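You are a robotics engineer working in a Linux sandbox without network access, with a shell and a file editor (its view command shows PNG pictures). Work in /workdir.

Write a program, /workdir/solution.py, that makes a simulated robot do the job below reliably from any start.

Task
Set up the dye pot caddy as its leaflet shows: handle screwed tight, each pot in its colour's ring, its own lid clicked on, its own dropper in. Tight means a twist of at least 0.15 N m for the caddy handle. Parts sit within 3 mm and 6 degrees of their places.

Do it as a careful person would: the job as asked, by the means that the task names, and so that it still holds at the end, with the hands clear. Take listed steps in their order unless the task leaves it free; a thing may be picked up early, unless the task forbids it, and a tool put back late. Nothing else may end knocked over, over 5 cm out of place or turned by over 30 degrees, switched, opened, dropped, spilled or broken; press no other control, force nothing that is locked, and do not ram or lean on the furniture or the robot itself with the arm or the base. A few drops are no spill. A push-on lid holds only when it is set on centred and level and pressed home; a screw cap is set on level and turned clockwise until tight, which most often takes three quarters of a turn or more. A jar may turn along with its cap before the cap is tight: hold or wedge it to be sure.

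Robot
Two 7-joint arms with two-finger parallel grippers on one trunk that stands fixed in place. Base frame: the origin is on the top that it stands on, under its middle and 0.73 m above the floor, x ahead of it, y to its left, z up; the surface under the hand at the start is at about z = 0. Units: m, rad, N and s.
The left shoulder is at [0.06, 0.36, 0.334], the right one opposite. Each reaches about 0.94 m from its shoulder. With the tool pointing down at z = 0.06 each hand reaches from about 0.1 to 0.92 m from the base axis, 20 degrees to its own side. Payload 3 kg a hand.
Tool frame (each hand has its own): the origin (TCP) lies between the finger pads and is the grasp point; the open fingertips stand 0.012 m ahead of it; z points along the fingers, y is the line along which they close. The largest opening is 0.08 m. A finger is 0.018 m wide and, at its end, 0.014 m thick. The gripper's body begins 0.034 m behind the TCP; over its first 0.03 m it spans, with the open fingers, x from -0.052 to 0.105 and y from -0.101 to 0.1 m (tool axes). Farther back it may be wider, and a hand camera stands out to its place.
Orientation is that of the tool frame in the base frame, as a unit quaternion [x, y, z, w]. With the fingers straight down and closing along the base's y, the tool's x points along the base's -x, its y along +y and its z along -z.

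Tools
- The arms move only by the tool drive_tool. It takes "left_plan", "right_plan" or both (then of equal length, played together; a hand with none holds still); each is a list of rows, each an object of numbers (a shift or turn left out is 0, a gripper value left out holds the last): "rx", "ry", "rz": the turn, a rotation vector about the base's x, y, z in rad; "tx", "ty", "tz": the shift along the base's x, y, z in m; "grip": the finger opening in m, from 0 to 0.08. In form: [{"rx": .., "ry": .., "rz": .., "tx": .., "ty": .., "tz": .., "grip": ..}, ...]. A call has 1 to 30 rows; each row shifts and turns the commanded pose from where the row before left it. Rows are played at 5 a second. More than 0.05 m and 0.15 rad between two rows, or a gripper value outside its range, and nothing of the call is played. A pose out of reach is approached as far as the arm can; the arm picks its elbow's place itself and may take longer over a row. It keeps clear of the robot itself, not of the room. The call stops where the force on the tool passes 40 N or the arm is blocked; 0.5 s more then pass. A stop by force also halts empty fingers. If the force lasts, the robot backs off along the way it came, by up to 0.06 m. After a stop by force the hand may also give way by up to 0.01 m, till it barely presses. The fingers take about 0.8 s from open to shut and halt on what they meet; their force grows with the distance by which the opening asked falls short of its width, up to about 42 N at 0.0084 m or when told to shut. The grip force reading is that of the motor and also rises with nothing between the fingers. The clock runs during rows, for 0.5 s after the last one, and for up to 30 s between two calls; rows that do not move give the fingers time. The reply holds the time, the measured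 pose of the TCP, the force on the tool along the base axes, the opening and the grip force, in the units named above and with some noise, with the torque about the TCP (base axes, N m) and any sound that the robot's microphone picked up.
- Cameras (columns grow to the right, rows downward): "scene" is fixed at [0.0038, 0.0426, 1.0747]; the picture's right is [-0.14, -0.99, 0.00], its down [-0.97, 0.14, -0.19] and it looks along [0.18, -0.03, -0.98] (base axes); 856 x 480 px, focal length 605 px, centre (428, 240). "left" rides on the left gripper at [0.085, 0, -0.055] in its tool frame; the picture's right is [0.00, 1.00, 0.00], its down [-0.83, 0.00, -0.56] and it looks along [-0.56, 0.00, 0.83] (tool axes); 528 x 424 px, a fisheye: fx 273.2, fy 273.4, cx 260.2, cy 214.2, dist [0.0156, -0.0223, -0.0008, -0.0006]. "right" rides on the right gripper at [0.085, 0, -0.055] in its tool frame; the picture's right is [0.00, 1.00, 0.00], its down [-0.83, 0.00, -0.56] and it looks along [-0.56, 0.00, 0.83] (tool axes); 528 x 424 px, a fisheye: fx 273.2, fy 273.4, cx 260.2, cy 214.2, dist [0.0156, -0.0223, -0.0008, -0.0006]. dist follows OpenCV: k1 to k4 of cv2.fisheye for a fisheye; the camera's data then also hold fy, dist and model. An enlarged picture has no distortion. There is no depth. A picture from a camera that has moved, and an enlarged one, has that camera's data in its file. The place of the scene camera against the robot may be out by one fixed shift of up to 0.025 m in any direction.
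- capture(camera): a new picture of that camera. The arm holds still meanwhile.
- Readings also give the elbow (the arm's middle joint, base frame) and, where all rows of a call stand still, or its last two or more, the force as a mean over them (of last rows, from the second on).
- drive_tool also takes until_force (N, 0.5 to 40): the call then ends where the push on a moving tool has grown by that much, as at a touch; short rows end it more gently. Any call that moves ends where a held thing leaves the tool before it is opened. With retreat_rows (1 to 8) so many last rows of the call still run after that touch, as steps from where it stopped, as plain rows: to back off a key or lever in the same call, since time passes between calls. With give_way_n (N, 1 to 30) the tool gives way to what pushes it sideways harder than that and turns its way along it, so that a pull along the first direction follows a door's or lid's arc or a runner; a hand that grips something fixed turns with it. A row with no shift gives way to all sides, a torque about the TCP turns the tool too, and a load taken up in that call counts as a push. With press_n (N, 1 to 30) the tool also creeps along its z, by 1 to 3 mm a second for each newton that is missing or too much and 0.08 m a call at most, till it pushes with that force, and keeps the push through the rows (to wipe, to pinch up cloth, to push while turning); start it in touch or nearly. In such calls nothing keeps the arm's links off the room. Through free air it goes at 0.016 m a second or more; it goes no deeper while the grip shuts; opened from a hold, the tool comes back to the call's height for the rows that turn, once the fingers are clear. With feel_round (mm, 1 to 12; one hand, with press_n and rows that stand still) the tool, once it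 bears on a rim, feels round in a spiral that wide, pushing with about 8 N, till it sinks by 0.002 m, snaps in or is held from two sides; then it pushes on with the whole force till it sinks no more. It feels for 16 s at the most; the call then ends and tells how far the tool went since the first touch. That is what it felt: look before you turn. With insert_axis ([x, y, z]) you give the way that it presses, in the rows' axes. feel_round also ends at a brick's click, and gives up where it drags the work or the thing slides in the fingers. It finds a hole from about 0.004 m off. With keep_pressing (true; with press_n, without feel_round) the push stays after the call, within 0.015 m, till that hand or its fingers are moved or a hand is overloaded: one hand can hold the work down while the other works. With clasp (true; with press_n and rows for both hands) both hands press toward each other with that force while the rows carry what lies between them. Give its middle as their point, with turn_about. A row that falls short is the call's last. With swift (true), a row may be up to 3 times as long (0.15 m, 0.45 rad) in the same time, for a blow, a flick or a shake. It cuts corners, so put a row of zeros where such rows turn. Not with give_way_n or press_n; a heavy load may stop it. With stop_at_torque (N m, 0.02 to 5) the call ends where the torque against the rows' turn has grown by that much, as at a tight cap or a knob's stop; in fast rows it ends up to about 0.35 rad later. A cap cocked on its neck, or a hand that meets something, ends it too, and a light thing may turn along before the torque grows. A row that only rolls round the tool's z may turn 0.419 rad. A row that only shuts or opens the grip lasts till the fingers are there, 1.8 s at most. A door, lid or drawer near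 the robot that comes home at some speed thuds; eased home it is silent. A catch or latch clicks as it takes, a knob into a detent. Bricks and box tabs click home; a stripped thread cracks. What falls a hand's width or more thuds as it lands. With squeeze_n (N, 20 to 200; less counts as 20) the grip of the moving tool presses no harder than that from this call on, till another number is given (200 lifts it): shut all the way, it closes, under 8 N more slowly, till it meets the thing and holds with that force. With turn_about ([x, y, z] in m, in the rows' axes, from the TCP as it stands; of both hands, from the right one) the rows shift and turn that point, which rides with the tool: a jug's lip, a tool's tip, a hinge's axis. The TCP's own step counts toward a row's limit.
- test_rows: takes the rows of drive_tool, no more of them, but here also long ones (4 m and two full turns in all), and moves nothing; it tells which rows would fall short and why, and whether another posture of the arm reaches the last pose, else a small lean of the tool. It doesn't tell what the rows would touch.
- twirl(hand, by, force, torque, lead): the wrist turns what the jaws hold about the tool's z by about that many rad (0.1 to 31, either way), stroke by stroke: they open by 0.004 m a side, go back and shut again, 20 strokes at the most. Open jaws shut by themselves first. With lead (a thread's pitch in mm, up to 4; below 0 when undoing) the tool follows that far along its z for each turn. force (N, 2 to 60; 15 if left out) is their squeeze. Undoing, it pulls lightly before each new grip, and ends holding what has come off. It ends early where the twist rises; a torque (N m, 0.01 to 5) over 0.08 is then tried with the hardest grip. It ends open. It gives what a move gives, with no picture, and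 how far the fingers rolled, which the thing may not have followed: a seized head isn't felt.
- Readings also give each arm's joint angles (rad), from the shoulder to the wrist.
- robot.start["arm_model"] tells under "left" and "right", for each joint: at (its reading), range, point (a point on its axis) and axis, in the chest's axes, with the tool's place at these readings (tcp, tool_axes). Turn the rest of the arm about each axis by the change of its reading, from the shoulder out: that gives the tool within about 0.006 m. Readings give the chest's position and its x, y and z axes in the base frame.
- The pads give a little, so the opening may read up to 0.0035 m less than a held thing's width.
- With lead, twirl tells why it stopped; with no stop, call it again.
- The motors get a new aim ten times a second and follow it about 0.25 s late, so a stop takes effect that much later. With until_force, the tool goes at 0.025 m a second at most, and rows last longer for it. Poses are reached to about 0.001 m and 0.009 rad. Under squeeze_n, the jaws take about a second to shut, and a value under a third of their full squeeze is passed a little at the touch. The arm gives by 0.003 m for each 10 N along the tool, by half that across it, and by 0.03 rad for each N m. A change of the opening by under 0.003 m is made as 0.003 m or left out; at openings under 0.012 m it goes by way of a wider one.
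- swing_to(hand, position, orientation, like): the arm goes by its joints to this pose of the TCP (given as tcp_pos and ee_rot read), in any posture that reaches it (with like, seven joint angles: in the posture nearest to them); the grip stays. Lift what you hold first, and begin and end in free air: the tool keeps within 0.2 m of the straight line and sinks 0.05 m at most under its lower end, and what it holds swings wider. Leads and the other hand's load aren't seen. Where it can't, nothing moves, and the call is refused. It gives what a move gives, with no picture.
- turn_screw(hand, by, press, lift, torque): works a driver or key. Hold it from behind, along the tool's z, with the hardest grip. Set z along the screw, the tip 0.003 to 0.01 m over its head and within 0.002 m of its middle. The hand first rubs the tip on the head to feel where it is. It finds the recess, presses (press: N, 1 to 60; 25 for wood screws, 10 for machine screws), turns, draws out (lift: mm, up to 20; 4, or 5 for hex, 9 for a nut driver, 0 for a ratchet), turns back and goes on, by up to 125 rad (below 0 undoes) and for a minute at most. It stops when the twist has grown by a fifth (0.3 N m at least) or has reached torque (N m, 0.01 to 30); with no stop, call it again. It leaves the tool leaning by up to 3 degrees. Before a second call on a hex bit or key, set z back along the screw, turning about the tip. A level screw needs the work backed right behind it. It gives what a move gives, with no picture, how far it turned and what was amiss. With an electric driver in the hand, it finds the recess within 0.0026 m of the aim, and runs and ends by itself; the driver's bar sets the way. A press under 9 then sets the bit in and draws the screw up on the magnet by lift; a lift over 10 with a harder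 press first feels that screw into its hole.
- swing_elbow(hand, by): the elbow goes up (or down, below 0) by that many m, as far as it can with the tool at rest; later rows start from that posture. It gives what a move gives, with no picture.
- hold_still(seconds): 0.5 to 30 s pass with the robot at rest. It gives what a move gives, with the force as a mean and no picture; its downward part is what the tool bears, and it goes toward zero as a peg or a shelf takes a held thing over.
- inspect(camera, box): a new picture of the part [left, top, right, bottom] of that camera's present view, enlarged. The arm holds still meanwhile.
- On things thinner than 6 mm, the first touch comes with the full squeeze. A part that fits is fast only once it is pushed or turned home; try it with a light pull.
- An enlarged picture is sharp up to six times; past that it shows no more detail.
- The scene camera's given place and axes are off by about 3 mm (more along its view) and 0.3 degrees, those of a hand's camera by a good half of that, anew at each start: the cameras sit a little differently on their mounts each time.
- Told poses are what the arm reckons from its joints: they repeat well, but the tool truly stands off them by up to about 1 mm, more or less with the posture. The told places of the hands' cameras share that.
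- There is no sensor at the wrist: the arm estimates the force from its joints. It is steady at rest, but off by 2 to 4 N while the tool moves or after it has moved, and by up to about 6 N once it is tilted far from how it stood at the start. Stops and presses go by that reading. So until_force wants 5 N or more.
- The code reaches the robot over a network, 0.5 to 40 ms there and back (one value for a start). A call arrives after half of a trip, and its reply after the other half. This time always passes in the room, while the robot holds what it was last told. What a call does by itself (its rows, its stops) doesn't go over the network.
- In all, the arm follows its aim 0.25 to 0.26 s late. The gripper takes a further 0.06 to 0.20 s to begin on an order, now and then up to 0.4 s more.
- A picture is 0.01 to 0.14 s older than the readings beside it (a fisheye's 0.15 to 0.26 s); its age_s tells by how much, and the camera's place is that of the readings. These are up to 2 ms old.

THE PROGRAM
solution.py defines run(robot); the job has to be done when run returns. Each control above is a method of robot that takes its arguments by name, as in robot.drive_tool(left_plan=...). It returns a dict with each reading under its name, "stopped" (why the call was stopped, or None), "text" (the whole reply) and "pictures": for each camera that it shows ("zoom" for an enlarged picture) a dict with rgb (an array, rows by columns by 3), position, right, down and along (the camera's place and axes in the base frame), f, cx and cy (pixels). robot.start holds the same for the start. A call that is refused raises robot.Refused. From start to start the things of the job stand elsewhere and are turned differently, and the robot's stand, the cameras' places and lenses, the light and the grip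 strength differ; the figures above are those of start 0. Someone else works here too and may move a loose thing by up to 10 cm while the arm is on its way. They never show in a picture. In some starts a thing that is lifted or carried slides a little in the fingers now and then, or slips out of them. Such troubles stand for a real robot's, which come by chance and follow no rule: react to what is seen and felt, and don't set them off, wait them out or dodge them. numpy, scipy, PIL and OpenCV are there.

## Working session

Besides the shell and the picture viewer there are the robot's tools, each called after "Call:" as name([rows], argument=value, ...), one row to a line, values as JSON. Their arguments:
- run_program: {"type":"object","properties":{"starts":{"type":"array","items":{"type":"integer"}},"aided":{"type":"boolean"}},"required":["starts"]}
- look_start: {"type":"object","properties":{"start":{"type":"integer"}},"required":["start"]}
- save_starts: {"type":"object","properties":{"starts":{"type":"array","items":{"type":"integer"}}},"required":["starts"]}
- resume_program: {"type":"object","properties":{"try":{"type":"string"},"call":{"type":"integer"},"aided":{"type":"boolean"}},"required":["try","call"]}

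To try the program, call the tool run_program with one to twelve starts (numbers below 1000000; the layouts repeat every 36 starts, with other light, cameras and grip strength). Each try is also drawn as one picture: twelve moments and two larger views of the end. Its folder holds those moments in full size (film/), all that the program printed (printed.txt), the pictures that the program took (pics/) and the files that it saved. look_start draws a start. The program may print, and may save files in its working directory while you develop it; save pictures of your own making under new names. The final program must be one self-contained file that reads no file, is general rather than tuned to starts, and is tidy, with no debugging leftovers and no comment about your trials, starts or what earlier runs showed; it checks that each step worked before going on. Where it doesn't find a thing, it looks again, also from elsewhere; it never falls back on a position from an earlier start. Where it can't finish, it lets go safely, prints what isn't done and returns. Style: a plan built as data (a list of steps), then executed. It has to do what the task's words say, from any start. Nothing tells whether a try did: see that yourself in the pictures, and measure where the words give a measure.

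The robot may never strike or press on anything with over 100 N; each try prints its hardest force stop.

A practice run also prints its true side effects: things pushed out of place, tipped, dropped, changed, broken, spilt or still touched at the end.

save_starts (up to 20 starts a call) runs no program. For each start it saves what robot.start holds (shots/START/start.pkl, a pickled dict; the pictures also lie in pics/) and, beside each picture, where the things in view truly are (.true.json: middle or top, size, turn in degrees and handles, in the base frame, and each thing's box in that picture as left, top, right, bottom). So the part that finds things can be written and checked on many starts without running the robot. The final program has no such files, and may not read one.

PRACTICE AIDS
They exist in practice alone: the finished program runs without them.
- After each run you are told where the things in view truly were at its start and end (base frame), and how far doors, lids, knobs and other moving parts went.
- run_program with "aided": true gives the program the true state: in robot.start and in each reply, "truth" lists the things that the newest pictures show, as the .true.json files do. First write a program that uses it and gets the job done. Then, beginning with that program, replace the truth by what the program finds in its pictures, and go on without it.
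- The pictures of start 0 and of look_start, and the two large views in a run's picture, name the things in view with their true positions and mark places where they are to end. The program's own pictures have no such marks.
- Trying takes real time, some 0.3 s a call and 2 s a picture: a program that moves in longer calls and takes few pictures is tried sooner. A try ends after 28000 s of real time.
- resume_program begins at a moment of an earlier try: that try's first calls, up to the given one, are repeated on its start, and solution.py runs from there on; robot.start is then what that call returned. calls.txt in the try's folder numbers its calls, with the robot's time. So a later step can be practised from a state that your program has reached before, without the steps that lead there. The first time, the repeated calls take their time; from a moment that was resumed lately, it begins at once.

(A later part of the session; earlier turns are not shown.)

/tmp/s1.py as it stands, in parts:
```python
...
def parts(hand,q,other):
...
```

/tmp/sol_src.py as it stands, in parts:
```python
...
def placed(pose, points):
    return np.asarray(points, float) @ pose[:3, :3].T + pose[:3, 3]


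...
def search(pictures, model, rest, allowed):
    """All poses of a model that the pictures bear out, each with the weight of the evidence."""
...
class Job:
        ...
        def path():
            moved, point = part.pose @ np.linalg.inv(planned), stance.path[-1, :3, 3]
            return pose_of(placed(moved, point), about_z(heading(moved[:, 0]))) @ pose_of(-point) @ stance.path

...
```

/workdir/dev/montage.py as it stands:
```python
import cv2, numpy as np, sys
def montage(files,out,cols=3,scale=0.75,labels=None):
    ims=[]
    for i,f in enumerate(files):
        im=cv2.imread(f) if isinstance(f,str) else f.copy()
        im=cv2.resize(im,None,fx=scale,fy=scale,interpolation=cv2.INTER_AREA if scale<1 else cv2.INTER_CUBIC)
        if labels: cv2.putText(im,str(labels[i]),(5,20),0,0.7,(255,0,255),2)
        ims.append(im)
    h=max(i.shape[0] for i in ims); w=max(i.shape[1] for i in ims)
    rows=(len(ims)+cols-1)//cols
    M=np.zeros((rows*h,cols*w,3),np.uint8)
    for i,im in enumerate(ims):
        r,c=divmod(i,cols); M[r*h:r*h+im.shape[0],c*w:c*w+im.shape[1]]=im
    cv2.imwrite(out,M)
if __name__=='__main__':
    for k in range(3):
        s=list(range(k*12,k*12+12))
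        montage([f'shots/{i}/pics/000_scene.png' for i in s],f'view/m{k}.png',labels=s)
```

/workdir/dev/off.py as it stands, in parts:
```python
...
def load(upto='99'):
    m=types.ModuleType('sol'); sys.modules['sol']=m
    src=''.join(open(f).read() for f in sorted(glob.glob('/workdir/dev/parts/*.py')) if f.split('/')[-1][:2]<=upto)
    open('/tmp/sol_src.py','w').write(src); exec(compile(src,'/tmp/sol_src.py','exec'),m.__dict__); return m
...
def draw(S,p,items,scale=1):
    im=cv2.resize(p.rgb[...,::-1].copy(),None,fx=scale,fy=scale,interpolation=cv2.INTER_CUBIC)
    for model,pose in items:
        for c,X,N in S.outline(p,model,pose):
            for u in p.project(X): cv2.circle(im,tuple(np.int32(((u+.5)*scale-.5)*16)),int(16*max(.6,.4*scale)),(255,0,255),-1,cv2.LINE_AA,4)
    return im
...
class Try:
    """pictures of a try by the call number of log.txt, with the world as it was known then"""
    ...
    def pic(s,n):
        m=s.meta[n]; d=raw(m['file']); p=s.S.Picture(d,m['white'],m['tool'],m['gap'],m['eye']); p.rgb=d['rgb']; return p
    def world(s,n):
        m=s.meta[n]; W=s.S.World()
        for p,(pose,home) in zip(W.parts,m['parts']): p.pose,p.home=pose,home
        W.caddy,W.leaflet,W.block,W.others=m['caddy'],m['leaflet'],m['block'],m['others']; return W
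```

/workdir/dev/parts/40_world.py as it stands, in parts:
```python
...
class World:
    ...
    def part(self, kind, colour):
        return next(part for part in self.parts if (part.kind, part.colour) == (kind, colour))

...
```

```bash
cd /workdir; for r in 154:100:110 156:58:73 179:30:43 179:98:109; do IFS=: read s a b <<< "$r"; echo "== $s"; awk -v a=$a -v b=$b '$1>=a && $1<=b' runs/025_start$s/log.txt | grep -v "inspect\|capture\|test_rows" | cut -c1-200; done
```

```text
== 154
 100  167.2 look_at handle moved 2.3 ERR [ 0.9 -1.5 -0.4] tilt 92  score 0.87 0.51
 101  168.8     drive r [ 0.0093 -0.0224 -0.028   0.0008  0.0022 -0.0039]  -> p [ 0.3393 -0.146   0.0583] F [-3. -1.  0.] gap 0.0344   
 102  171.9     drive r [ 0.0117 -0.0237 -0.035  -0.0016  0.001  -0.0039] {'until_force': 9} -> p [ 0.3512 -0.1707  0.023 ] F [-3. -0.  1.] gap 0.0344   
 103  171.9 look_at handle moved 1.0 ERR [ 0.3 -0.6 -0.2] tilt 92  score 0.77 0.60
 104  173.3     drive r [-0.0009  0.0018  0.0006  0.0034 -0.0032  0.0075]  -> p [ 0.3505 -0.1686  0.0237] F [-1. -2.  0.] gap 0.0344   
 105  174.7     drive r [0 0 0 0 0 0] {'squeeze_n': 200} -> p [ 0.3504 -0.1687  0.0237] F [-1. -2. -0.] gap 0.0208   
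 106  176.4     drive r [-0.0213  0.0428  0.0629 -0.0021  0.0052 -0.0053]  -> p [ 0.3292 -0.1257  0.0866] F [ 2. -1.  0.] gap 0.0208   
 107  176.4 look_in_hand by [0. 0. 0.] swing 0.0 lean 91.9 ERR [ 0.1 -0.6  0.6] tilt 92  score 0.86
 107  176.4 take True 
 107  176.4 put_down [ 0.36   -0.1806  0.    ]
 108  179.6     swing r dq 0.98  -> p [ 0.3675 -0.1633  0.1319] F [-1.  0.  1.] gap 0.0 STOP: stopped (right hand): the held thing left the tool; the commanded pose is now the measured one  
 108  179.6 travel TROUBLE stopped (right hand): the held thing left the tool; the commanded pose is now the measured one
 108  179.6 recover !!!!!!
 108  179.6 put_down [ 0.4102 -0.2263  0.0222]
 109  186.4     swing r dq 0.04  -> p [ 0.3369 -0.1561  0.1948] F [-2. -1. -2.] gap 0.0   
 109  186.4 travel TROUBLE the handle slipped out of the fingers
 109  186.4 recover !!!!!!
 110  187.7     drive r [0 0 0 0 0 0]  -> p [ 0.3369 -0.1561  0.1947] F [-2. -1. -2.] gap 0.0341   
== 156
  58   95.3     drive r [0 0 0 0 0 0]  -> p [ 0.2078 -0.8696  0.497 ] F [-0. -1.  1.] gap 0.0338   
  59  100.8     swing r dq 0.01  -> p [ 0.4687 -0.382   0.0996] F [ 0. -0.  1.] gap 0.0338   
  60  100.8 take_stance right yaw -132 tilt -25 roll 0 cost 4.83 q [-0.33  0.22  0.36  2.46 -0.52  0.86 -3.52] 
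  63  101.8 look_at handle moved 0.5 ERR [ 0.1  0.2 -0.8] tilt 92  score 0.88 0.46
  64  103.6     drive r [-0.0013  0.0008 -0.0359  0.0006 -0.0003 -0.0151]  -> p [ 0.4677 -0.3815  0.0635] F [-1.  1.  0.] gap 0.0338   
  65  106.7     drive r [-0.0002  0.0003 -0.0437  0.0006  0.0012 -0.0016] {'until_force': 9} -> p [ 0.467  -0.3811  0.0196] F [-0.  0.  2.] gap 0.0338   
  66  106.7 look_at handle moved 1.1 ERR [0.6 0.8 0. ] tilt 92  score 0.87 0.62
  67  108.2     drive r [ 0.0011  0.0004  0.001   0.0006  0.0012 -0.0024]  -> p [ 0.4679 -0.3812  0.0208] F [-1.  0.  0.] gap 0.0338   
  68  109.5     drive r [0 0 0 0 0 0] {'squeeze_n': 200} -> p [ 0.468  -0.3812  0.0208] F [-1.  0.  0.] gap 0.0218   
  69  111.2     drive r [-0.0005 -0.      0.079  -0.0009 -0.0007  0.0081]  -> p [ 0.4678 -0.3812  0.0991] F [ 0.  1. -0.] gap 0.0218   
  70  111.2 look_in_hand by [0. 0. 0.] swing 0.0 lean 92.0 ERR [1.7 0.6 0.3] tilt 92  score 0.87
  70  111.2 take True 
  70  111.2 put_down [ 0.48   -0.3691  0.    ]
  70  111.2    REFUSED swing_to was refused: it found no way there; nothing moved
  71  113.1     swing r dq 0.40  -> p [ 0.4515 -0.3524  0.1048] F [0. 1. 0.] gap 0.0 STOP: stopped (right hand): the held thing left the tool; the commanded pose is now the measured one  
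  71  113.1 travel TROUBLE stopped (right hand): the held thing left the tool; the commanded pose is now the measured one
  71  113.1 recover !!!!!!
  71  113.1 put_down [ 0.434  -0.4172  0.0224]
  71  113.1 take_stance NONE of 0 
  72  119.1     swing r dq 0.04  -> p [ 0.43   -0.3195  0.1952] F [-0. -0.  1.] gap 0.0   
  72  119.1 travel TROUBLE the handle slipped out of the fingers
  72  119.1 recover !!!!!!
  73  120.4     drive r [0 0 0 0 0 0]  -> p [ 0.4301 -0.3196  0.1954] F [ 0. -0.  1.] gap 0.0341   
== 179
  31   33.5 survey wH:[ 0.368 -0.201]L rP:[ 0.618 -0.233] yP:[0.314 0.163] gP:[0.445 0.066] bP:[0.142 0.194] rL:[0.233 0.31 ] yL:[ 0.102 -0.238] gL:[0.571 0.358] bL:[ 0.295 -0.365] rD:[0.437 0.263] yD
  31   33.5 fit_part ========== handle
  31   33.5 take handle 65 options
  32   51.4     drive r [0 0 0 0 0 0]  -> p [ 0.3    -0.1     0.3301] F [-1.  1. -1.] gap 0.0337   
  33   53.0     swing r dq 0.00  -> p [ 0.3806 -0.1998  0.0965] F [-1.  2. -0.] gap 0.0337   
  34   53.0 take_stance right yaw 6 tilt 35 roll 0 cost 0.58 q [0.31 0.23 0.08 2.44 0.16 1.06 0.16] 
  35   53.0 look_at handle moved 3.3 ERR [ 1.9  0.1 -3.3] tilt 92  score 0.77 0.56
  36   54.6     drive r [ 0.0032 -0.0006 -0.0358 -0.0039  0.0001  0.0033]  -> p [ 0.3838 -0.2007  0.0601] F [-0.  0. -2.] gap 0.0337   
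  37   57.7     drive r [ 0.      0.0003 -0.0434  0.0062  0.0007  0.0022] {'until_force': 9} -> p [ 0.3839 -0.2005  0.0173] F [-1.  2.  0.] gap 0.0337   
  38   57.7 look_at handle moved 1.8 ERR [ 0.1  0.1 -3.2] tilt 92  score 0.67 0.52
  39   59.1     drive r [-0.0019  0.0001 -0.0005 -0.0006 -0.0016  0.0014]  -> p [ 0.3822 -0.2008  0.0175] F [-0.  2.  0.] gap 0.0337   
  40   60.4     drive r [0 0 0 0 0 0] {'squeeze_n': 200} -> p [ 0.3822 -0.2008  0.0175] F [-0.  3.  1.] gap 0.0207   
  41   61.8     drive r [ 0.0016  0.0004  0.0792 -0.0011 -0.0017 -0.008 ]  -> p [ 0.3832 -0.2001  0.0963] F [-1.  1. -1.] gap 0.0 STOP: stopped in row 6 (right hand): the held thing left the tool; the
  41   61.8 glide TROUBLE the handle slipped out of the fingers
  41   61.8 recover !!!!!!
  42   63.1     drive r [0 0 0 0 0 0]  -> p [ 0.3832 -0.2001  0.0963] F [-1.  1. -1.] gap 0.034   
  43   64.5     drive r [0 0 0 0 0 0]  -> p [ 0.3832 -0.2001  0.0963] F [-1.  1. -1.] gap 0.0799   
== 179
 100  145.8 look_at handle moved 2.6 ERR [2.6 0.7 0.2] tilt 0  score 0.89
 101  147.4     drive r [ 0.0022  0.0002 -0.0358  0.0002 -0.0028 -0.0007]  -> p [ 0.4014 -0.1981  0.1633] F [0. 0. 1.] gap 0.0605   
 102  148.8     drive r [ 0.0012 -0.0002 -0.0001 -0.0002  0.0028 -0.0007]  -> p [ 0.4035 -0.1989  0.1633] F [0. 0. 1.] gap 0.0605   
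 103  150.1     drive r [-0.0009  0.0006 -0.0001 -0.0002  0.0028 -0.0007]  -> p [ 0.4024 -0.198   0.1632] F [1. 0. 1.] gap 0.0605   
 104  153.2     drive r [ 0.0002 -0.0003 -0.044   0.0004 -0.0056 -0.0007] {'until_force': 9} -> p [ 0.4029 -0.1977  0.1189] F [-0. -0.  1.] gap 0.0605   
 105  153.2 look_at handle moved 0.4 ERR [2.5 0.4 0. ] tilt 0  score 0.80
 106  155.1     drive r [0 0 0 0 0 0] {'squeeze_n': 200} -> p [ 0.4029 -0.1977  0.1189] F [-0. -0.  2.] gap 0.0347   
 107  156.1     drive r [-0.0003 -0.0006  0.0803  0.0011  0.0043 -0.0007]  -> p [ 0.4023 -0.1989  0.1995] F [ 1.  0. -2.] gap 0.0133 STOP: stopped in row 4 (right hand): the held thing left the tool; 
 107  156.1 glide TROUBLE the handle slipped out of the fingers
 107  156.1 recover !!!!!!
 108  157.6     drive r [0 0 0 0 0 0]  -> p [ 0.4022 -0.1989  0.1994] F [ 1.  0. -1.] gap 0.0605   
 109  158.7     drive r [0 0 0 0 0 0]  -> p [ 0.4022 -0.1989  0.1993] F [ 1.  0. -1.] gap 0.0799   
```

```bash
cd /workdir; cat dev/sum.sh; for d in runs/023* runs/025*; do echo "== $d"; grep -n "look_in_hand by\|fit_part =====" $d/log.txt | awk '/fit_part/{part=$5" "$6" "$7; next} {print part, $0}' | python3 -c "
import sys,re
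for l in sys.stdin:
    m=re.search(r'by \[([^\]]*)\] swing (\S+) lean (\S+) (ERR \[[^\]]*\] tilt \S+)?',l)
    v=[float(x) for x in m.group(1).split()]
    if max(map(abs,v))>2.4 or abs(float(m.group(2)))>4: print('  ',re.sub(r'\s+',' ',l)[:150])
"; done
```

```text
#!/bin/bash
# anomalies of tries
for r in "$@"; do echo "== $r $(tail -1 $r/log.txt)"
grep -E 'seat False|TROUBLE|REFUSED|NONE|SHORT|thud|put_down|tighten turned|Traceback|take False|look_in_hand by.*(-|[ \[])([3-9]|[1-9][0-9])\.[0-9]*[] ].*swing' $r/log.txt | sed -E 's/ +/ /g; s/height //; s/swing_to was refused: //; s/; nothing moved//; s/SHORT row ([0-9]) \(row [0-9]: the arm would/SHORT\1/; s/; no clear.*//; s/^ ?([0-9]+) [0-9.]+ /\1 /' | cut -c1-${W:-110} | tr '\n' '|'; echo; done
== runs/023_start1
== runs/023_start13
== runs/023_start5
   ========== yellow pot 215: 179 280.4 look_in_hand by [ 2.5 0.2 -0.4] swing -0.6 lean 0.5 ERR [-1.8 -0.3 1. ] tilt 0 score 0.88 
   ========== green lid 483: 382 528.0 look_in_hand by [-3.7 -0.1 3.8] swing 4.8 lean 4.6 ERR [-3.9 0.1 -2.7] tilt 0 score 0.41 0.59 0.67 0.61 0.50 0.56 
   ========== green lid 491: 388 536.8 look_in_hand by [ 2.4 0.3 -3.9] swing -4.5 lean 4.6 ERR [-0. -0.1 0.1] tilt 5 score 0.73 0.85 0.74 0.90 0.56 0.90 
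   ========== yellow dropper 598: 461 625.1 look_in_hand by [ 0.4 -0.7 -0.3] swing 4.7 lean 4.6 ERR [ 1. 0.9 -0.2] tilt 6 score 0.81 
== runs/023_start8
   ========== yellow dropper 500: 376 491.9 look_in_hand by [-0.3 0.3 12.8] swing -0.9 lean 0.9 ERR [0.5 1.9 2. ] tilt 1 score 0.58 0.92 0.92 0.62 0.71 0
   ========== yellow dropper 508: 382 496.4 look_in_hand by [-0.7 0.4 2.6] swing 1.2 lean 1.2 ERR [0.6 2.4 2.4] tilt 1 score 0.91 
== runs/025_start151
   ========== red lid 361: 286 415.9 look_in_hand by [-2. -0. 7.3] swing 11.9 lean 12.1 ERR [-0.7 2.4 -7.4] tilt 1 score 0.42 0.41 0.58 0.58 0.60 0.44 0.
   ========== green lid 435: 340 491.4 look_in_hand by [-3.9 0.1 4.1] swing 6.3 lean 6.3 ERR [-3.1 4.4 -3. ] tilt 0 score 0.39 0.39 0.59 0.57 0.50 0.49 0
   ========== green lid 443: 346 496.1 look_in_hand by [ 6.4 0.5 -5.9] swing -11.0 lean 11.0 ERR [-0. -3.5 1.9] tilt 6 score 0.61 0.57 0.47 0.61 0.37 0.8
   ========== blue lid 516: 400 563.5 look_in_hand by [ 4.2 0.1 -2.6] swing -6.8 lean 6.8 ERR [ 3.8 -0.5 3.3] tilt 0 score 0.43 0.42 0.58 0.64 0.45 0.63 
   ========== blue lid 523: 405 566.2 look_in_hand by [ 2. -0.1 2.6] swing -5.1 lean 5.2 ERR [6.5 0.2 4.3] tilt 5 score 0.28 0.54 0.46 0.56 0.35 0.45 0.3
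   ========== blue lid 538: 417 578.1 look_in_hand by [ 0.2 -0.2 -1.7] swing -18.8 lean 18.7 ERR [ 6.5 -0.3 2.5] tilt 12 score 0.51 0.48 0.47 0.66 0.54 0
== runs/025_start154
== runs/025_start155
== runs/025_start156
   ========== yellow pot 324: 276 427.3 look_in_hand by [ 2.9 -0.2 10.7] swing 0.0 lean 0.3 ERR [ 2.3 -1.4 1.3] tilt 0 score 0.43 0.89 0.57 0.85 0.49 0.7
== runs/025_start163
   ========== blue pot 301: 238 363.0 look_in_hand by [ 2.8 -0.2 5.4] swing -0.1 lean 0.3 ERR [-0.6 0.5 0.6] tilt 1 score 0.47 0.91 0.86 0.89 0.62 0.76 0
   ========== blue lid 483: 369 535.8 look_in_hand by [1.4 0.1 2.8] swing 0.3 lean 0.7 ERR [-0.9 0.4 1.6] tilt 1 score 0.76 
   ========== blue lid 491: 375 542.9 look_in_hand by [-0.3 0.1 3.1] swing 0.3 lean 0.5 ERR [-1. -0.9 0.9] tilt 1 score 0.92 
== runs/025_start173
   ========== yellow dropper 541: 408 561.9 look_in_hand by [-1.4 0.1 -0.3] swing -4.7 lean 4.4 ERR [ 0. -4.1 0.5] tilt 2 score 0.58 0.61 0.63 0.62 0.53 
== runs/025_start178
   ========== green pot 323: 269 401.6 look_in_hand by [0.4 0.2 3.4] swing 0.1 lean 0.6 ERR [-0. -0.6 0. ] tilt 1 score 0.51 0.66 0.58 0.60 0.49 0.50 0.2
== runs/025_start179
   ========== green pot 348: 320 484.8 look_in_hand by [3.1 0.1 3.6] swing 5.7 lean 6.2 ERR [ 1.9 0.1 -0.8] tilt 0 score 0.53 0.71 0.76 0.74 0.66 0.55 0.
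   ========== red lid 480: 416 612.8 look_in_hand by [ 3.9 -0.1 -3.6] swing -6.4 lean 6.4 ERR [ 5.3 -3.6 3.5] tilt 0 score 0.45 0.46 0.55 0.65 0.49 0.51 
   ========== red lid 502: 433 629.7 look_in_hand by [1.5 0. 0.3] swing -7.2 lean 7.2 ERR [7.1 1.1 2. ] tilt 1 score 0.53 0.65 0.62 0.69 0.48 0.67 0.41 0
```

```bash
cd /workdir; cat dev/off.py; cat dev/ed.py; cat dev/build.sh; awk '$1>=278 && $1<=300' runs/025_start151/log.txt | cut -c1-200
```

```text
# offline helpers: load parts as one module + survey pictures
import glob, json, sys, types, cv2, numpy as np
sys.path.insert(0,'/workdir/dev')
from layouts import things
from montage import montage
def load(upto='99'):
    m=types.ModuleType('sol'); sys.modules['sol']=m
    src=''.join(open(f).read() for f in sorted(glob.glob('/workdir/dev/parts/*.py')) if f.split('/')[-1][:2]<=upto)
    open('/tmp/sol_src.py','w').write(src); exec(compile(src,'/tmp/sol_src.py','exec'),m.__dict__); return m
def raw(f):
    d=json.load(open(f[:-4]+'.json')); d['rgb']=cv2.imread(f)[...,::-1].copy(); return d
CAMAX=np.array([[0,1,0],[-.8255,0,-.5644],[-.5644,0,.8255]])
def tool_of(S,d):
    A=np.array([d['right'],d['down'],d['along']]); R=A.T@CAMAX; return S.pose_of(np.array(d['position'])-R@[.085,0,-.055],R)
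def picture(S,f,hand=None,gap=.08,**k):
    hand=hand or ('left' if 'left' in f.split('/')[-1] else 'right'); d=raw(f)
    p=S.Picture(d,S.white_of(raw('/'.join(f.split('/')[:-1])+f'/000_{hand}.png')['rgb']),tool_of(S,d),gap,**k); p.rgb=d['rgb']; return p
SURV=(0,1,3,7,9,10,11,13,15,19,21,29)
def survey(S,s): return [picture(S,f) for f in sorted(glob.glob(f'/workdir/runs/013_start{s}/pics/*.png')) if '000_' not in f]
def draw(S,p,items,scale=1):
    im=cv2.resize(p.rgb[...,::-1].copy(),None,fx=scale,fy=scale,interpolation=cv2.INTER_CUBIC)
    for model,pose in items:
        for c,X,N in S.outline(p,model,pose):
            for u in p.project(X): cv2.circle(im,tuple(np.int32(((u+.5)*scale-.5)*16)),int(16*max(.6,.4*scale)),(255,0,255),-1,cv2.LINE_AA,4)
    return im
def calibrated(S,f,hand=None,gap=.08):
    hand=hand or ('left' if 'left' in f.split('/')[-1] else 'right')
    return picture(S,f,hand,gap,eye_error=S.eye_error_of([picture(S,'/'.join(f.split('/')[:-1])+f'/000_{hand}.png')]))
def survey(S,s): return [calibrated(S,f) for f in sorted(glob.glob(f'/workdir/runs/013_start{s}/pics/*.png')) if '000_' not in f]
import pickle
class Try:
    """pictures of a try by the call number of log.txt, with the world as it was known then"""
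    def __init__(s,S,R):
        s.S=S; s.R=R=glob.glob(f'/workdir/runs/{R}*')[0]; meta=pickle.load(open(R+'/pics.pkl','rb'))
        files=[f for f in sorted(glob.glob(R+'/pics/*.png'),key=lambda f:int(f.split('/')[-1].split('_')[0])) if '/000_' not in f]
        s.meta={m['n']:dict(m,file=f) for m,f in zip(meta,files)}
    def pic(s,n):
        m=s.meta[n]; d=raw(m['file']); p=s.S.Picture(d,m['white'],m['tool'],m['gap'],m['eye']); p.rgb=d['rgb']; return p
    def world(s,n):
        m=s.meta[n]; W=s.S.World()
        for p,(pose,home) in zip(W.parts,m['parts']): p.pose,p.home=pose,home
        W.caddy,W.leaflet,W.block,W.others=m['caddy'],m['leaflet'],m['block'],m['others']; return W
def sub(p,a,b,new):
    s=open(p).read(); i=s.index(a); j=s.index(b,i) if b else len(s); open(p,'w').write(s[:i]+new+s[j:])
def rep(p,a,new):
    s=open(p).read(); assert a in s,(p,a); open(p,'w').write(s.replace(a,new))
H,T,V,W,B,M,J,P=['/workdir/dev/parts/%s.py'%n for n in('10_head','20_things','30_vision','40_world','50_body','60_motion','70_job','80_plan')]
#!/bin/bash
# usage: dev/build.sh [tail files]
cd /workdir; cat dev/parts/*.py "$@" > solution.py; python -m py_compile solution.py && wc -l solution.py
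 278  409.7     drive r [0 0 0 0 0 0] {'squeeze_n': 30} -> p [0.4637 0.0898 0.0264] F [-0. -0.  0.] gap 0.0165   
 279  411.4     drive r [ 0.0134 -0.0055  0.0788 -0.0049 -0.0041 -0.0004]  -> p [0.4776 0.0842 0.1051] F [-0.  0. -1.] gap 0.0165   
 280  411.4     inspect r {'box': [179, 198, 346, 365]} 
 280  411.4 look_in_hand by [0. 0. 0.] swing 0.0 lean 0.2 ERR [0.3 0.4 0.2] tilt 1  score 0.94
 280  411.4 take True 
 281  413.1     swing r dq 0.00  -> p [0.3052 0.2071 0.2372] F [ 0. -0. -0.] gap 0.0165   
 282  414.9     swing r dq 0.04  -> p [0.2119 0.1677 0.1952] F [1. 0. 1.] gap 0.0165   
 283  414.9     test_rows r  
 283  414.9 take_stance right yaw -257 tilt 10 roll -0 cost 0.39 q [ 1.05  0.26  0.27  2.08 -0.18  0.97 -0.36] 
 285  415.9     capture r  
 286  415.9     inspect r {'box': [179, 198, 346, 365]} 
 286  415.9 look_in_hand by [-2.  -0.   7.3] swing 11.9 lean 12.1 ERR [-0.7  2.4 -7.4] tilt 1  score 0.42 0.41 0.58 0.58 0.60 0.44 0.48 0.47
 287  415.9     inspect r {'box': [201, 89, 321, 209]} 
 287  415.9 look_at_caddy [0.2856 0.1002 0.0008] 13.2 ERR [-0.4  0.2  0.8] tilt 0 yaw 12.0  score 0.95
 288  417.8     drive r [ 0.0069 -0.024   0.0001 -0.2047 -0.0487  0.    ]  -> p [0.2191 0.1435 0.1949] F [ 0.  0. -0.] gap 0.0165   
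 289  419.6     drive r [-0.0005  0.0002 -0.086   0.002   0.0014 -0.    ]  -> p [0.2181 0.1431 0.1089] F [ 0. -1.  0.] gap 0.0165   
 290  421.2     drive r [ 0.0005  0.0006 -0.024   0.002   0.0014 -0.    ] {'until_force': 7} -> p [0.2184 0.1449 0.0939] F [ 0. -0.  1.] gap 0.0167 STOP: stopped in row 6 (right hand): the force on th
 291  422.9     drive r [0 0 0 0 0 0] {'press_n': 18} -> p [0.2191 0.1467 0.0837] F [ 0. -1. 16.] gap 0.0167  HEARD snap 
 291  422.9 seat True height -7.3 mm, off [0.4 3.5] 
 292  424.1     drive r [0.     0.     0.0042 0.     0.     0.    ]  -> p [0.2192 0.1459 0.0839] F [0. 2. 8.] gap 0.0167   
 293  425.6     drive r [0 0 0 0 0 0]  -> p [0.2192 0.1459 0.084 ] F [ 0. -0.  1.] gap 0.0396   
 294  427.3     drive r [ 0.      0.      0.0799 -0.0012 -0.0015  0.0002]  -> p [0.218  0.1439 0.1609] F [ 0. -0.  0.] gap 0.0396   
 295  427.3     inspect r {'box': [195, 164, 324, 292]} 
 295  427.3 check_home ERR [-1.5 -0.8  0.8] tilt 0  score 0.96 0.54
 295  427.3 fit_part done 
 295  427.3 fit_part ========== yellow lid
 295  427.3 take yellow lid 925 options
 296  432.0     swing r dq 0.02  -> p [0.3706 0.1404 0.2868] F [ 0.  0. -0.] gap 0.0396   
 297  434.5     swing r dq 0.02  -> p [ 0.6087 -0.4135  0.4685] F [-0. -2.  0.] gap 0.0396   
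 298  436.8     swing r dq 0.03  -> p [ 0.2087 -0.8686  0.4968] F [ 0. -1.  1.] gap 0.0396   
 299  438.9     drive l [0 0 0 0 0 0]  -> p [0.2082 0.8691 0.4969] F [ 1. -1. -1.] gap 0.0398   
 300  441.4     swing l dq 0.01  -> p [0.4743 0.3675 0.3741] F [-1. -0. -0.] gap 0.0398   
```

```bash
cd /workdir; cat > /tmp/a.py <<'E'
import sys; sys.path.insert(0,'/workdir/dev')
from off import *
S=load()
ims=[]
for R,ns in (('025_start151',(280,286,340,346,400,405)),('025_start179',(320,416,433)),('023_start5',(382,)),('025_start173',(408,)),('025_start178',(269,))):
    t=Try(S,R)
    for n in ns:
        m=t.meta[n]; p=t.pic(n); W=t.world(n); part=W.parts[m['held']]
        im=draw(S,p,[(part.whole_model,m['tool']@m['in_hand'])])
        im=cv2.resize(im,(400,400)); cv2.putText(im,f'{R[-3:]} {n}',(5,20),0,.6,(255,255,255),2); ims.append(im)
cv2.imwrite('/workdir/view/a.png',np.vstack([np.hstack(ims[i:i+4]) for i in range(0,12,4)]))
E
OMP_NUM_THREADS=1 python /tmp/a.py
```

```text
(no output)
```

View /workdir/view/a.png

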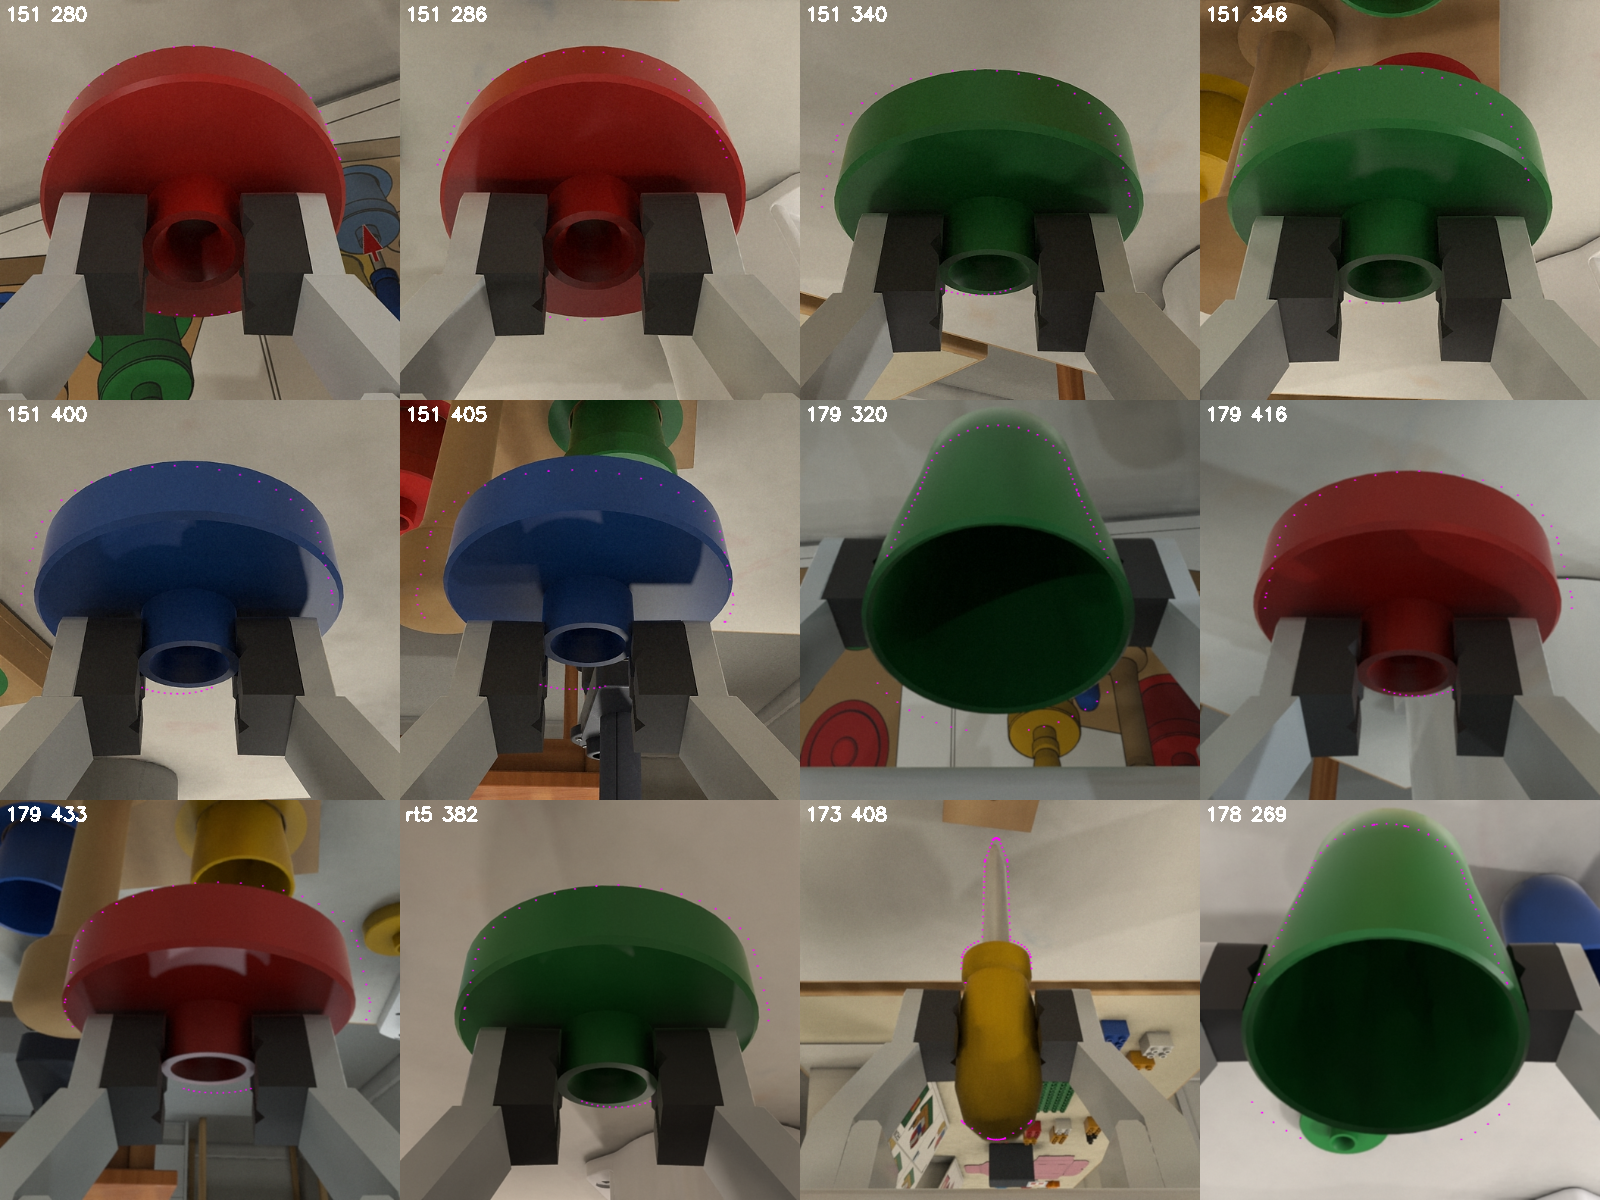

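```bash
cd /workdir; cat > /tmp/a.py <<'E'
import sys; sys.path.insert(0,'/workdir/dev')
from off import *
np.set_printoptions(precision=2,suppress=True,linewidth=200)
S=load()
for R in ('025_start151','025_start179'):
    t=Try(S,R); print(R)
    for n,m in t.meta.items():
        if not 270<n<420: continue
        d=json.load(open(m['file'][:-4]+'.json'))
        e=S.placed(np.linalg.inv(m['tool']),d['position'])
        A=np.array([d['right'],d['down'],d['along']])@m['tool'][:3,:3]
        print(n,m['hand'][0],m['by'],(e-S.CAMERA)*1e3,(A[0]*57.3).round(2), m['file'].split('/')[-1], d.get('age_s'))
E
OMP_NUM_THREADS=1 python /tmp/a.py | head -70
```

```text
025_start151
273 r check_surroundings [ 0.34 -1.11 -0.32] [ 0.   57.3  -0.03] 310_right.png 0.197
274 r look_at [ 0.38 -1.01 -0.31] [ 0.   57.3  -0.03] 311_zoom.png 0.181
277 r look_at [ 0.27 -1.2  -0.13] [-0.04 57.3  -0.03] 314_zoom.png 0.171
280 r look_in_hand [ 0.44 -1.19 -0.52] [-0.08 57.3  -0.  ] 317_zoom.png 0.189
285 r check_surroundings [ 1.12  0.69 -0.23] [-0.02 57.3   0.02] 323_right.png 0.198
286 r look_in_hand [ 1.12  0.69 -0.23] [-0.02 57.3   0.02] 324_zoom.png 0.192
287 r look_at_caddy [ 1.12  0.69 -0.23] [-0.02 57.3   0.01] 325_zoom.png 0.173
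295 r check_home [0.98 1.04 0.25] [-0.03 57.3   0.01] 333_zoom.png 0.198
304 l check_surroundings [-0.43 -0.26 -0.56] [ 0.04 57.3   0.  ] 343_left.png 0.216
305 l look_at [-0.43 -0.26 -0.56] [ 0.04 57.3   0.  ] 344_zoom.png 0.199
308 l look_at [-0.55 -0.14 -0.34] [ 0.04 57.3   0.03] 347_zoom.png 0.223
311 l look_in_hand [-0.62 -0.15 -0.32] [-0.   57.3  -0.04] 350_zoom.png 0.209
316 l check_surroundings [-0.44 -0.28 -0.6 ] [ 0.05 57.3  -0.05] 355_left.png 0.218
317 l look_in_hand [-0.44 -0.28 -0.6 ] [ 0.05 57.3  -0.05] 356_zoom.png 0.214
318 l look_at_caddy [-0.44 -0.28 -0.6 ] [ 0.05 57.3  -0.05] 357_zoom.png 0.198
325 l check_home [-0.38  0.23 -0.21] [-0.09 57.3  -0.05] 365_zoom.png 0.193
333 r check_surroundings [ 0.41  1.21 -0.22] [ 0.01 57.3  -0.05] 373_right.png 0.2
334 r look_at [ 0.41  1.21 -0.22] [ 0.01 57.3  -0.05] 374_zoom.png 0.174
337 r look_at [ 0.32  1.07 -0.61] [ 0.03 57.3  -0.05] 378_zoom.png 0.197
340 r look_in_hand [ 0.28  1.01 -0.4 ] [ 0.04 57.3  -0.05] 381_zoom.png 0.172
345 r check_surroundings [ 0.79  0.45 -0.35] [-0.07 57.3  -0.06] 386_right.png 0.172
346 r look_in_hand [ 0.79  0.45 -0.35] [-0.07 57.3  -0.06] 387_zoom.png 0.179
347 r look_at_caddy [ 0.79  0.45 -0.35] [-0.07 57.3  -0.06] 388_zoom.png 0.193
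358 r check_surroundings [ 0.78  0.72 -0.2 ] [-0.02 57.3   0.05] 399_right.png 0.198
359 r look_in_hand [ 0.78  0.72 -0.2 ] [-0.02 57.3   0.05] 400_zoom.png 0.182
360 r look_at_caddy [ 0.78  0.72 -0.2 ] [-0.02 57.3   0.05] 401_zoom.png 0.172
368 r check_home [ 1.1   0.7  -0.42] [ 0.02 57.3  -0.04] 410_zoom.png 0.195
372 r check_surroundings [ 0.99 -0.37  0.68] [-0.01 57.3   0.11] 414_right.png 0.173
373 r look_at [ 0.99 -0.37  0.68] [-0.01 57.3   0.11] 415_zoom.png 0.18
376 r look_at [ 1.15 -0.3   0.58] [-0.06 57.3   0.01] 418_zoom.png 0.194
379 r look_in_hand [ 1.38 -0.31  0.7 ] [-0.02 57.3   0.1 ] 421_zoom.png 0.195
383 r check_surroundings [0.77 0.67 0.38] [-0.04 57.3  -0.  ] 425_right.png 0.179
384 r look_in_hand [0.77 0.67 0.38] [-0.04 57.3  -0.  ] 426_zoom.png 0.186
393 r check_surroundings [-0.61  0.87 -0.16] [-0.03 57.3  -0.03] 436_right.png 0.191
394 r look_at [-0.61  0.87 -0.16] [-0.03 57.3  -0.03] 437_zoom.png 0.198
397 r look_at [-0.41  1.07 -0.28] [-0.03 57.3  -0.11] 440_zoom.png 0.179
400 r look_in_hand [-0.42  0.87 -0.05] [-0.03 57.3  -0.13] 443_zoom.png 0.198
404 r check_surroundings [-0.8   1.19  0.3 ] [-0.04 57.3  -0.06] 447_right.png 0.199
405 r look_in_hand [-0.8   1.19  0.3 ] [-0.04 57.3  -0.06] 448_zoom.png 0.183
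406 r look_at_caddy [-0.8   1.19  0.3 ] [-0.04 57.3  -0.06] 449_zoom.png 0.196
416 r check_surroundings [-0.57  0.89  0.02] [-0.04 57.3  -0.08] 460_right.png 0.174
417 r look_in_hand [-0.57  0.89  0.02] [-0.04 57.3  -0.08] 461_zoom.png 0.181
418 r look_at_caddy [-0.57  0.89  0.02] [-0.04 57.3  -0.08] 462_zoom.png 0.171
025_start179
275 l check_surroundings [-0.12  0.3  -0.27] [ 0.03 57.3  -0.14] 311_left.png 0.226
276 l look_at [-0.12  0.3  -0.27] [ 0.03 57.3  -0.14] 312_zoom.png 0.253
280 l look_at [-0.09 -0.   -0.61] [ 0.03 57.3  -0.  ] 317_zoom.png 0.232
285 l look_round [-0.06  0.19 -0.54] [-0.01 57.3  -0.09] 322_left.png 0.247
288 l look_round [ 0.06  0.29 -0.55] [ 0.08 57.3  -0.07] 325_left.png 0.224
291 l look_round [ 0.02  0.1  -0.52] [ 0.03 57.3  -0.12] 328_left.png 0.253
294 l look_round [-0.07  0.2  -0.51] [ 0.05 57.3  -0.09] 331_left.png 0.227
300 r look_round [-0.62  0.41 -0.7 ] [ 0.1 57.3 -0.1] 338_right.png 0.19
303 r look_round [-0.3   1.29 -0.29] [ 0.02 57.3  -0.02] 341_right.png 0.189
306 r look_round [-0.43  0.98 -0.44] [ 0.   57.3  -0.13] 344_right.png 0.201
309 r look_round [-0.55  0.83 -0.94] [ 0.04 57.3  -0.07] 347_right.png 0.202
313 r look_at [-0.43  1.09 -0.19] [ 0.02 57.3  -0.04] 352_zoom.png 0.181
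316 r look_at [-0.55  0.9  -0.21] [ 0.03 57.3  -0.08] 355_zoom.png 0.18
320 r look_in_hand [-0.7   1.21 -0.46] [-0.02 57.3  -0.11] 359_zoom.png 0.204
324 r check_surroundings [-0.59  0.61 -0.46] [ 0.02 57.3  -0.21] 363_right.png 0.206
325 r look_in_hand [-0.59  0.61 -0.46] [ 0.03 57.3  -0.21] 364_zoom.png 0.189
326 r look_at_caddy [-0.6   0.71 -0.46] [ 0.03 57.3  -0.21] 365_zoom.png 0.176
335 r check_surroundings [-0.48  0.76 -0.49] [ 0.04 57.3  -0.12] 375_right.png 0.197
336 r look_in_hand [-0.48  0.76 -0.49] [ 0.04 57.3  -0.12] 376_zoom.png 0.201
337 r look_at_caddy [-0.48  0.76 -0.49] [ 0.04 57.3  -0.12] 377_zoom.png 0.178
345 r check_home [-0.67  0.7  -0.34] [ 0.1  57.3  -0.05] 385_zoom.png 0.201
350 r check_surroundings [-0.29  1.15 -0.47] [ 0.11 57.3   0.01] 390_right.png 0.203
351 r look_at [-0.31  1.15 -0.37] [ 0.11 57.3   0.02] 391_zoom.png 0.187
354 r look_at [-0.29  1.24 -0.29] [ 0.04 57.3  -0.14] 395_zoom.png 0.176
357 r look_in_hand [-0.21  0.92 -0.23] [ 0.09 57.3  -0.01] 398_zoom.png 0.207
```

```bash
cd /workdir; cat > /tmp/a.py <<'E'
import sys; sys.path.insert(0,'/workdir/dev')
from off import *
np.set_printoptions(precision=2,suppress=True,linewidth=200)
S=load()
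for R in sorted(glob.glob('/workdir/runs/025*'))+sorted(glob.glob('/workdir/runs/023*')):
    t=Try(S,R.split('/')[-1]); 
    for h in ('left','right'):
        D=[];Rs=[];P=[];A=[]
        for n,m in t.meta.items():
            if m['hand']!=h: continue
            d=json.load(open(m['file'][:-4]+'.json'))
            D.append((np.array(d['position'])-S.placed(m['tool'],S.CAMERA))*1e3); Rs.append(m['tool'][:3,:3]); P.append(m['tool'][:3,3])
            A.append((np.array([d['right'],d['down'],d['along']])@m['tool'][:3,:3]).ravel()); eye=m['eye']
        D=np.array(D);Rs=np.array(Rs);P=np.array(P);A=np.array(A)
        # D = b + R t
        M=np.concatenate([np.tile(np.eye(3),(len(D),1,1)),Rs],2).reshape(-1,6)
        x=np.linalg.lstsq(M,D.ravel(),rcond=None)[0]; res=(M@x).reshape(-1,3)-D
        print(R[-9:],h[0],len(D),'base',x[:3],'tool',x[3:],'res',res.std(0),'eye',eye*1e3,'axes sd',(A.std(0)*57.3).max().round(2), (A.mean(0)[[0,2,3,5]]).round(3))
E
OMP_NUM_THREADS=1 python /tmp/a.py | head -70
```

```text
_start151 l 29 base [-0.37 -0.08  0.67] tool [ 0.08 -0.02  0.21] res [0.11 0.16 0.19] eye [ 2.07 -0.69  0.28] axes sd 0.06 [-0.   -0.   -0.83 -0.56]
_start151 r 111 base [-0.56 -1.04  0.31] tool [0.05 0.03 0.08] res [0.15 0.2  0.17] eye [ 0.14  1.29 -0.9 ] axes sd 0.06 [-0.   -0.   -0.83 -0.56]
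_start154 l 97 base [-0.03 -0.27  0.27] tool [ 0.09 -0.01  0.04] res [0.18 0.18 0.15] eye [-0.4   0.32  0.87] axes sd 0.06 [ 0.   -0.   -0.83 -0.56]
_start154 r 98 base [ 0.54 -0.58  0.2 ] tool [0.07 0.01 0.09] res [0.17 0.16 0.15] eye [ 4.   -1.36 -0.76] axes sd 0.06 [ 0.    0.   -0.83 -0.56]
_start155 l 80 base [-0.27 -0.19  0.32] tool [ 0.06 -0.01 -0.05] res [0.15 0.16 0.16] eye [-0.3  -0.99 -1.91] axes sd 0.05 [ 0.   -0.   -0.83 -0.56]
_start155 r 64 base [ 0.09 -0.98  0.33] tool [0.08 0.02 0.13] res [0.16 0.16 0.2 ] eye [ 0.45 -0.56  1.89] axes sd 0.05 [ 0.    0.   -0.83 -0.56]
_start156 l 80 base [ 0.25 -0.07  0.26] tool [0.07 0.03 0.01] res [0.17 0.16 0.16] eye [-1.29 -0.58  0.42] axes sd 0.06 [ 0.   -0.   -0.83 -0.56]
_start156 r 80 base [0.55 0.47 0.24] tool [ 0.07 -0.03  0.05] res [0.18 0.17 0.15] eye [-0.71 -0.5  -1.09] axes sd 0.06 [ 0.   -0.   -0.83 -0.56]
_start163 l 86 base [-0.25  0.1   0.45] tool [0.08 0.07 0.13] res [0.16 0.17 0.12] eye [ 2.19  0.08 -1.12] axes sd 0.05 [-0.   -0.   -0.83 -0.56]
_start163 r 48 base [-0.77 -0.4   0.06] tool [ 0.05 -0.01 -0.14] res [0.14 0.21 0.15] eye [-0.97  1.12  4.9 ] axes sd 0.05 [-0.    0.   -0.83 -0.56]
_start173 l 20 base [-0.36 -0.36  0.08] tool [ 0.11  0.03 -0.28] res [0.12 0.16 0.14] eye [-0.7   0.65  1.34] axes sd 0.05 [ 0.   -0.   -0.83 -0.56]
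_start173 r 108 base [ 0.46 -0.79  0.3 ] tool [ 0.05 -0.04  0.08] res [0.13 0.15 0.17] eye [ 1.62  0.39 -0.52] axes sd 0.05 [ 0.   -0.   -0.83 -0.56]
_start178 l 82 base [-0.22 -0.31  0.68] tool [ 0.08 -0.01  0.25] res [0.18 0.16 0.17] eye [-0.98  0.13  1.06] axes sd 0.05 [-0.   -0.   -0.83 -0.56]
_start178 r 57 base [ 0.3  -1.06  0.27] tool [ 0.05 -0.03  0.01] res [0.14 0.13 0.16] eye [-2.48  2.64  1.21] axes sd 0.07 [-0.   -0.   -0.83 -0.56]
_start179 l 91 base [ 0.35 -0.01  0.31] tool [ 0.08  0.03 -0.09] res [0.13 0.18 0.15] eye [ 1.36 -1.93 -2.6 ] axes sd 0.09 [ 0.    0.   -0.83 -0.56]
_start179 r 87 base [0.75 0.86 0.36] tool [0.07 0.06 0.12] res [0.19 0.16 0.15] eye [ 0.44  0.08 -1.77] axes sd 0.1 [ 0.   -0.   -0.83 -0.56]
23_start1 l 24 base [-0.03  0.14  0.32] tool [0.09 0.04 0.1 ] res [0.13 0.18 0.17] eye [-0.05 -0.69  1.15] axes sd 0.07 [ 0.    0.   -0.83 -0.56]
23_start1 r 114 base [-0.74  0.21  0.17] tool [0.05 0.04 0.05] res [0.16 0.15 0.17] eye [ 0.63  0.81 -2.33] axes sd 0.06 [ 0.    0.   -0.83 -0.56]
3_start13 l 29 base [0.18 0.15 0.4 ] tool [0.12 0.06 0.15] res [0.14 0.16 0.17] eye [ 0.81 -0.89 -1.69] axes sd 0.07 [ 0.    0.   -0.83 -0.56]
3_start13 r 93 base [-0.08  0.78  0.13] tool [ 0.07 -0.01 -0.01] res [0.14 0.16 0.17] eye [ 1.95  0.1  -1.04] axes sd 0.05 [ 0.    0.   -0.83 -0.56]
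23_start5 l 43 base [0.36 0.13 0.54] tool [ 0.01 -0.01  0.18] res [0.12 0.16 0.2 ] eye [-0.47 -0.03  0.91] axes sd 0.07 [-0.   -0.   -0.83 -0.56]
23_start5 r 99 base [0.44 0.9  0.17] tool [0.07 0.02 0.01] res [0.18 0.15 0.16] eye [ 2.48 -1.72 -1.57] axes sd 0.08 [-0.    0.   -0.83 -0.56]
23_start8 l 13 base [ 0.59 -0.21  1.29] tool [ 0.11 -0.05  0.94] res [0.17 0.09 0.17] eye [ 0.7   1.01 -2.12] axes sd 0.06 [-0.   -0.   -0.83 -0.56]
23_start8 r 112 base [0.89 0.13 0.14] tool [ 0.05  0.03 -0.01] res [0.17 0.13 0.16] eye [ 2.33  1.01 -2.6 ] axes sd 0.05 [ 0.    0.   -0.83 -0.56]
```

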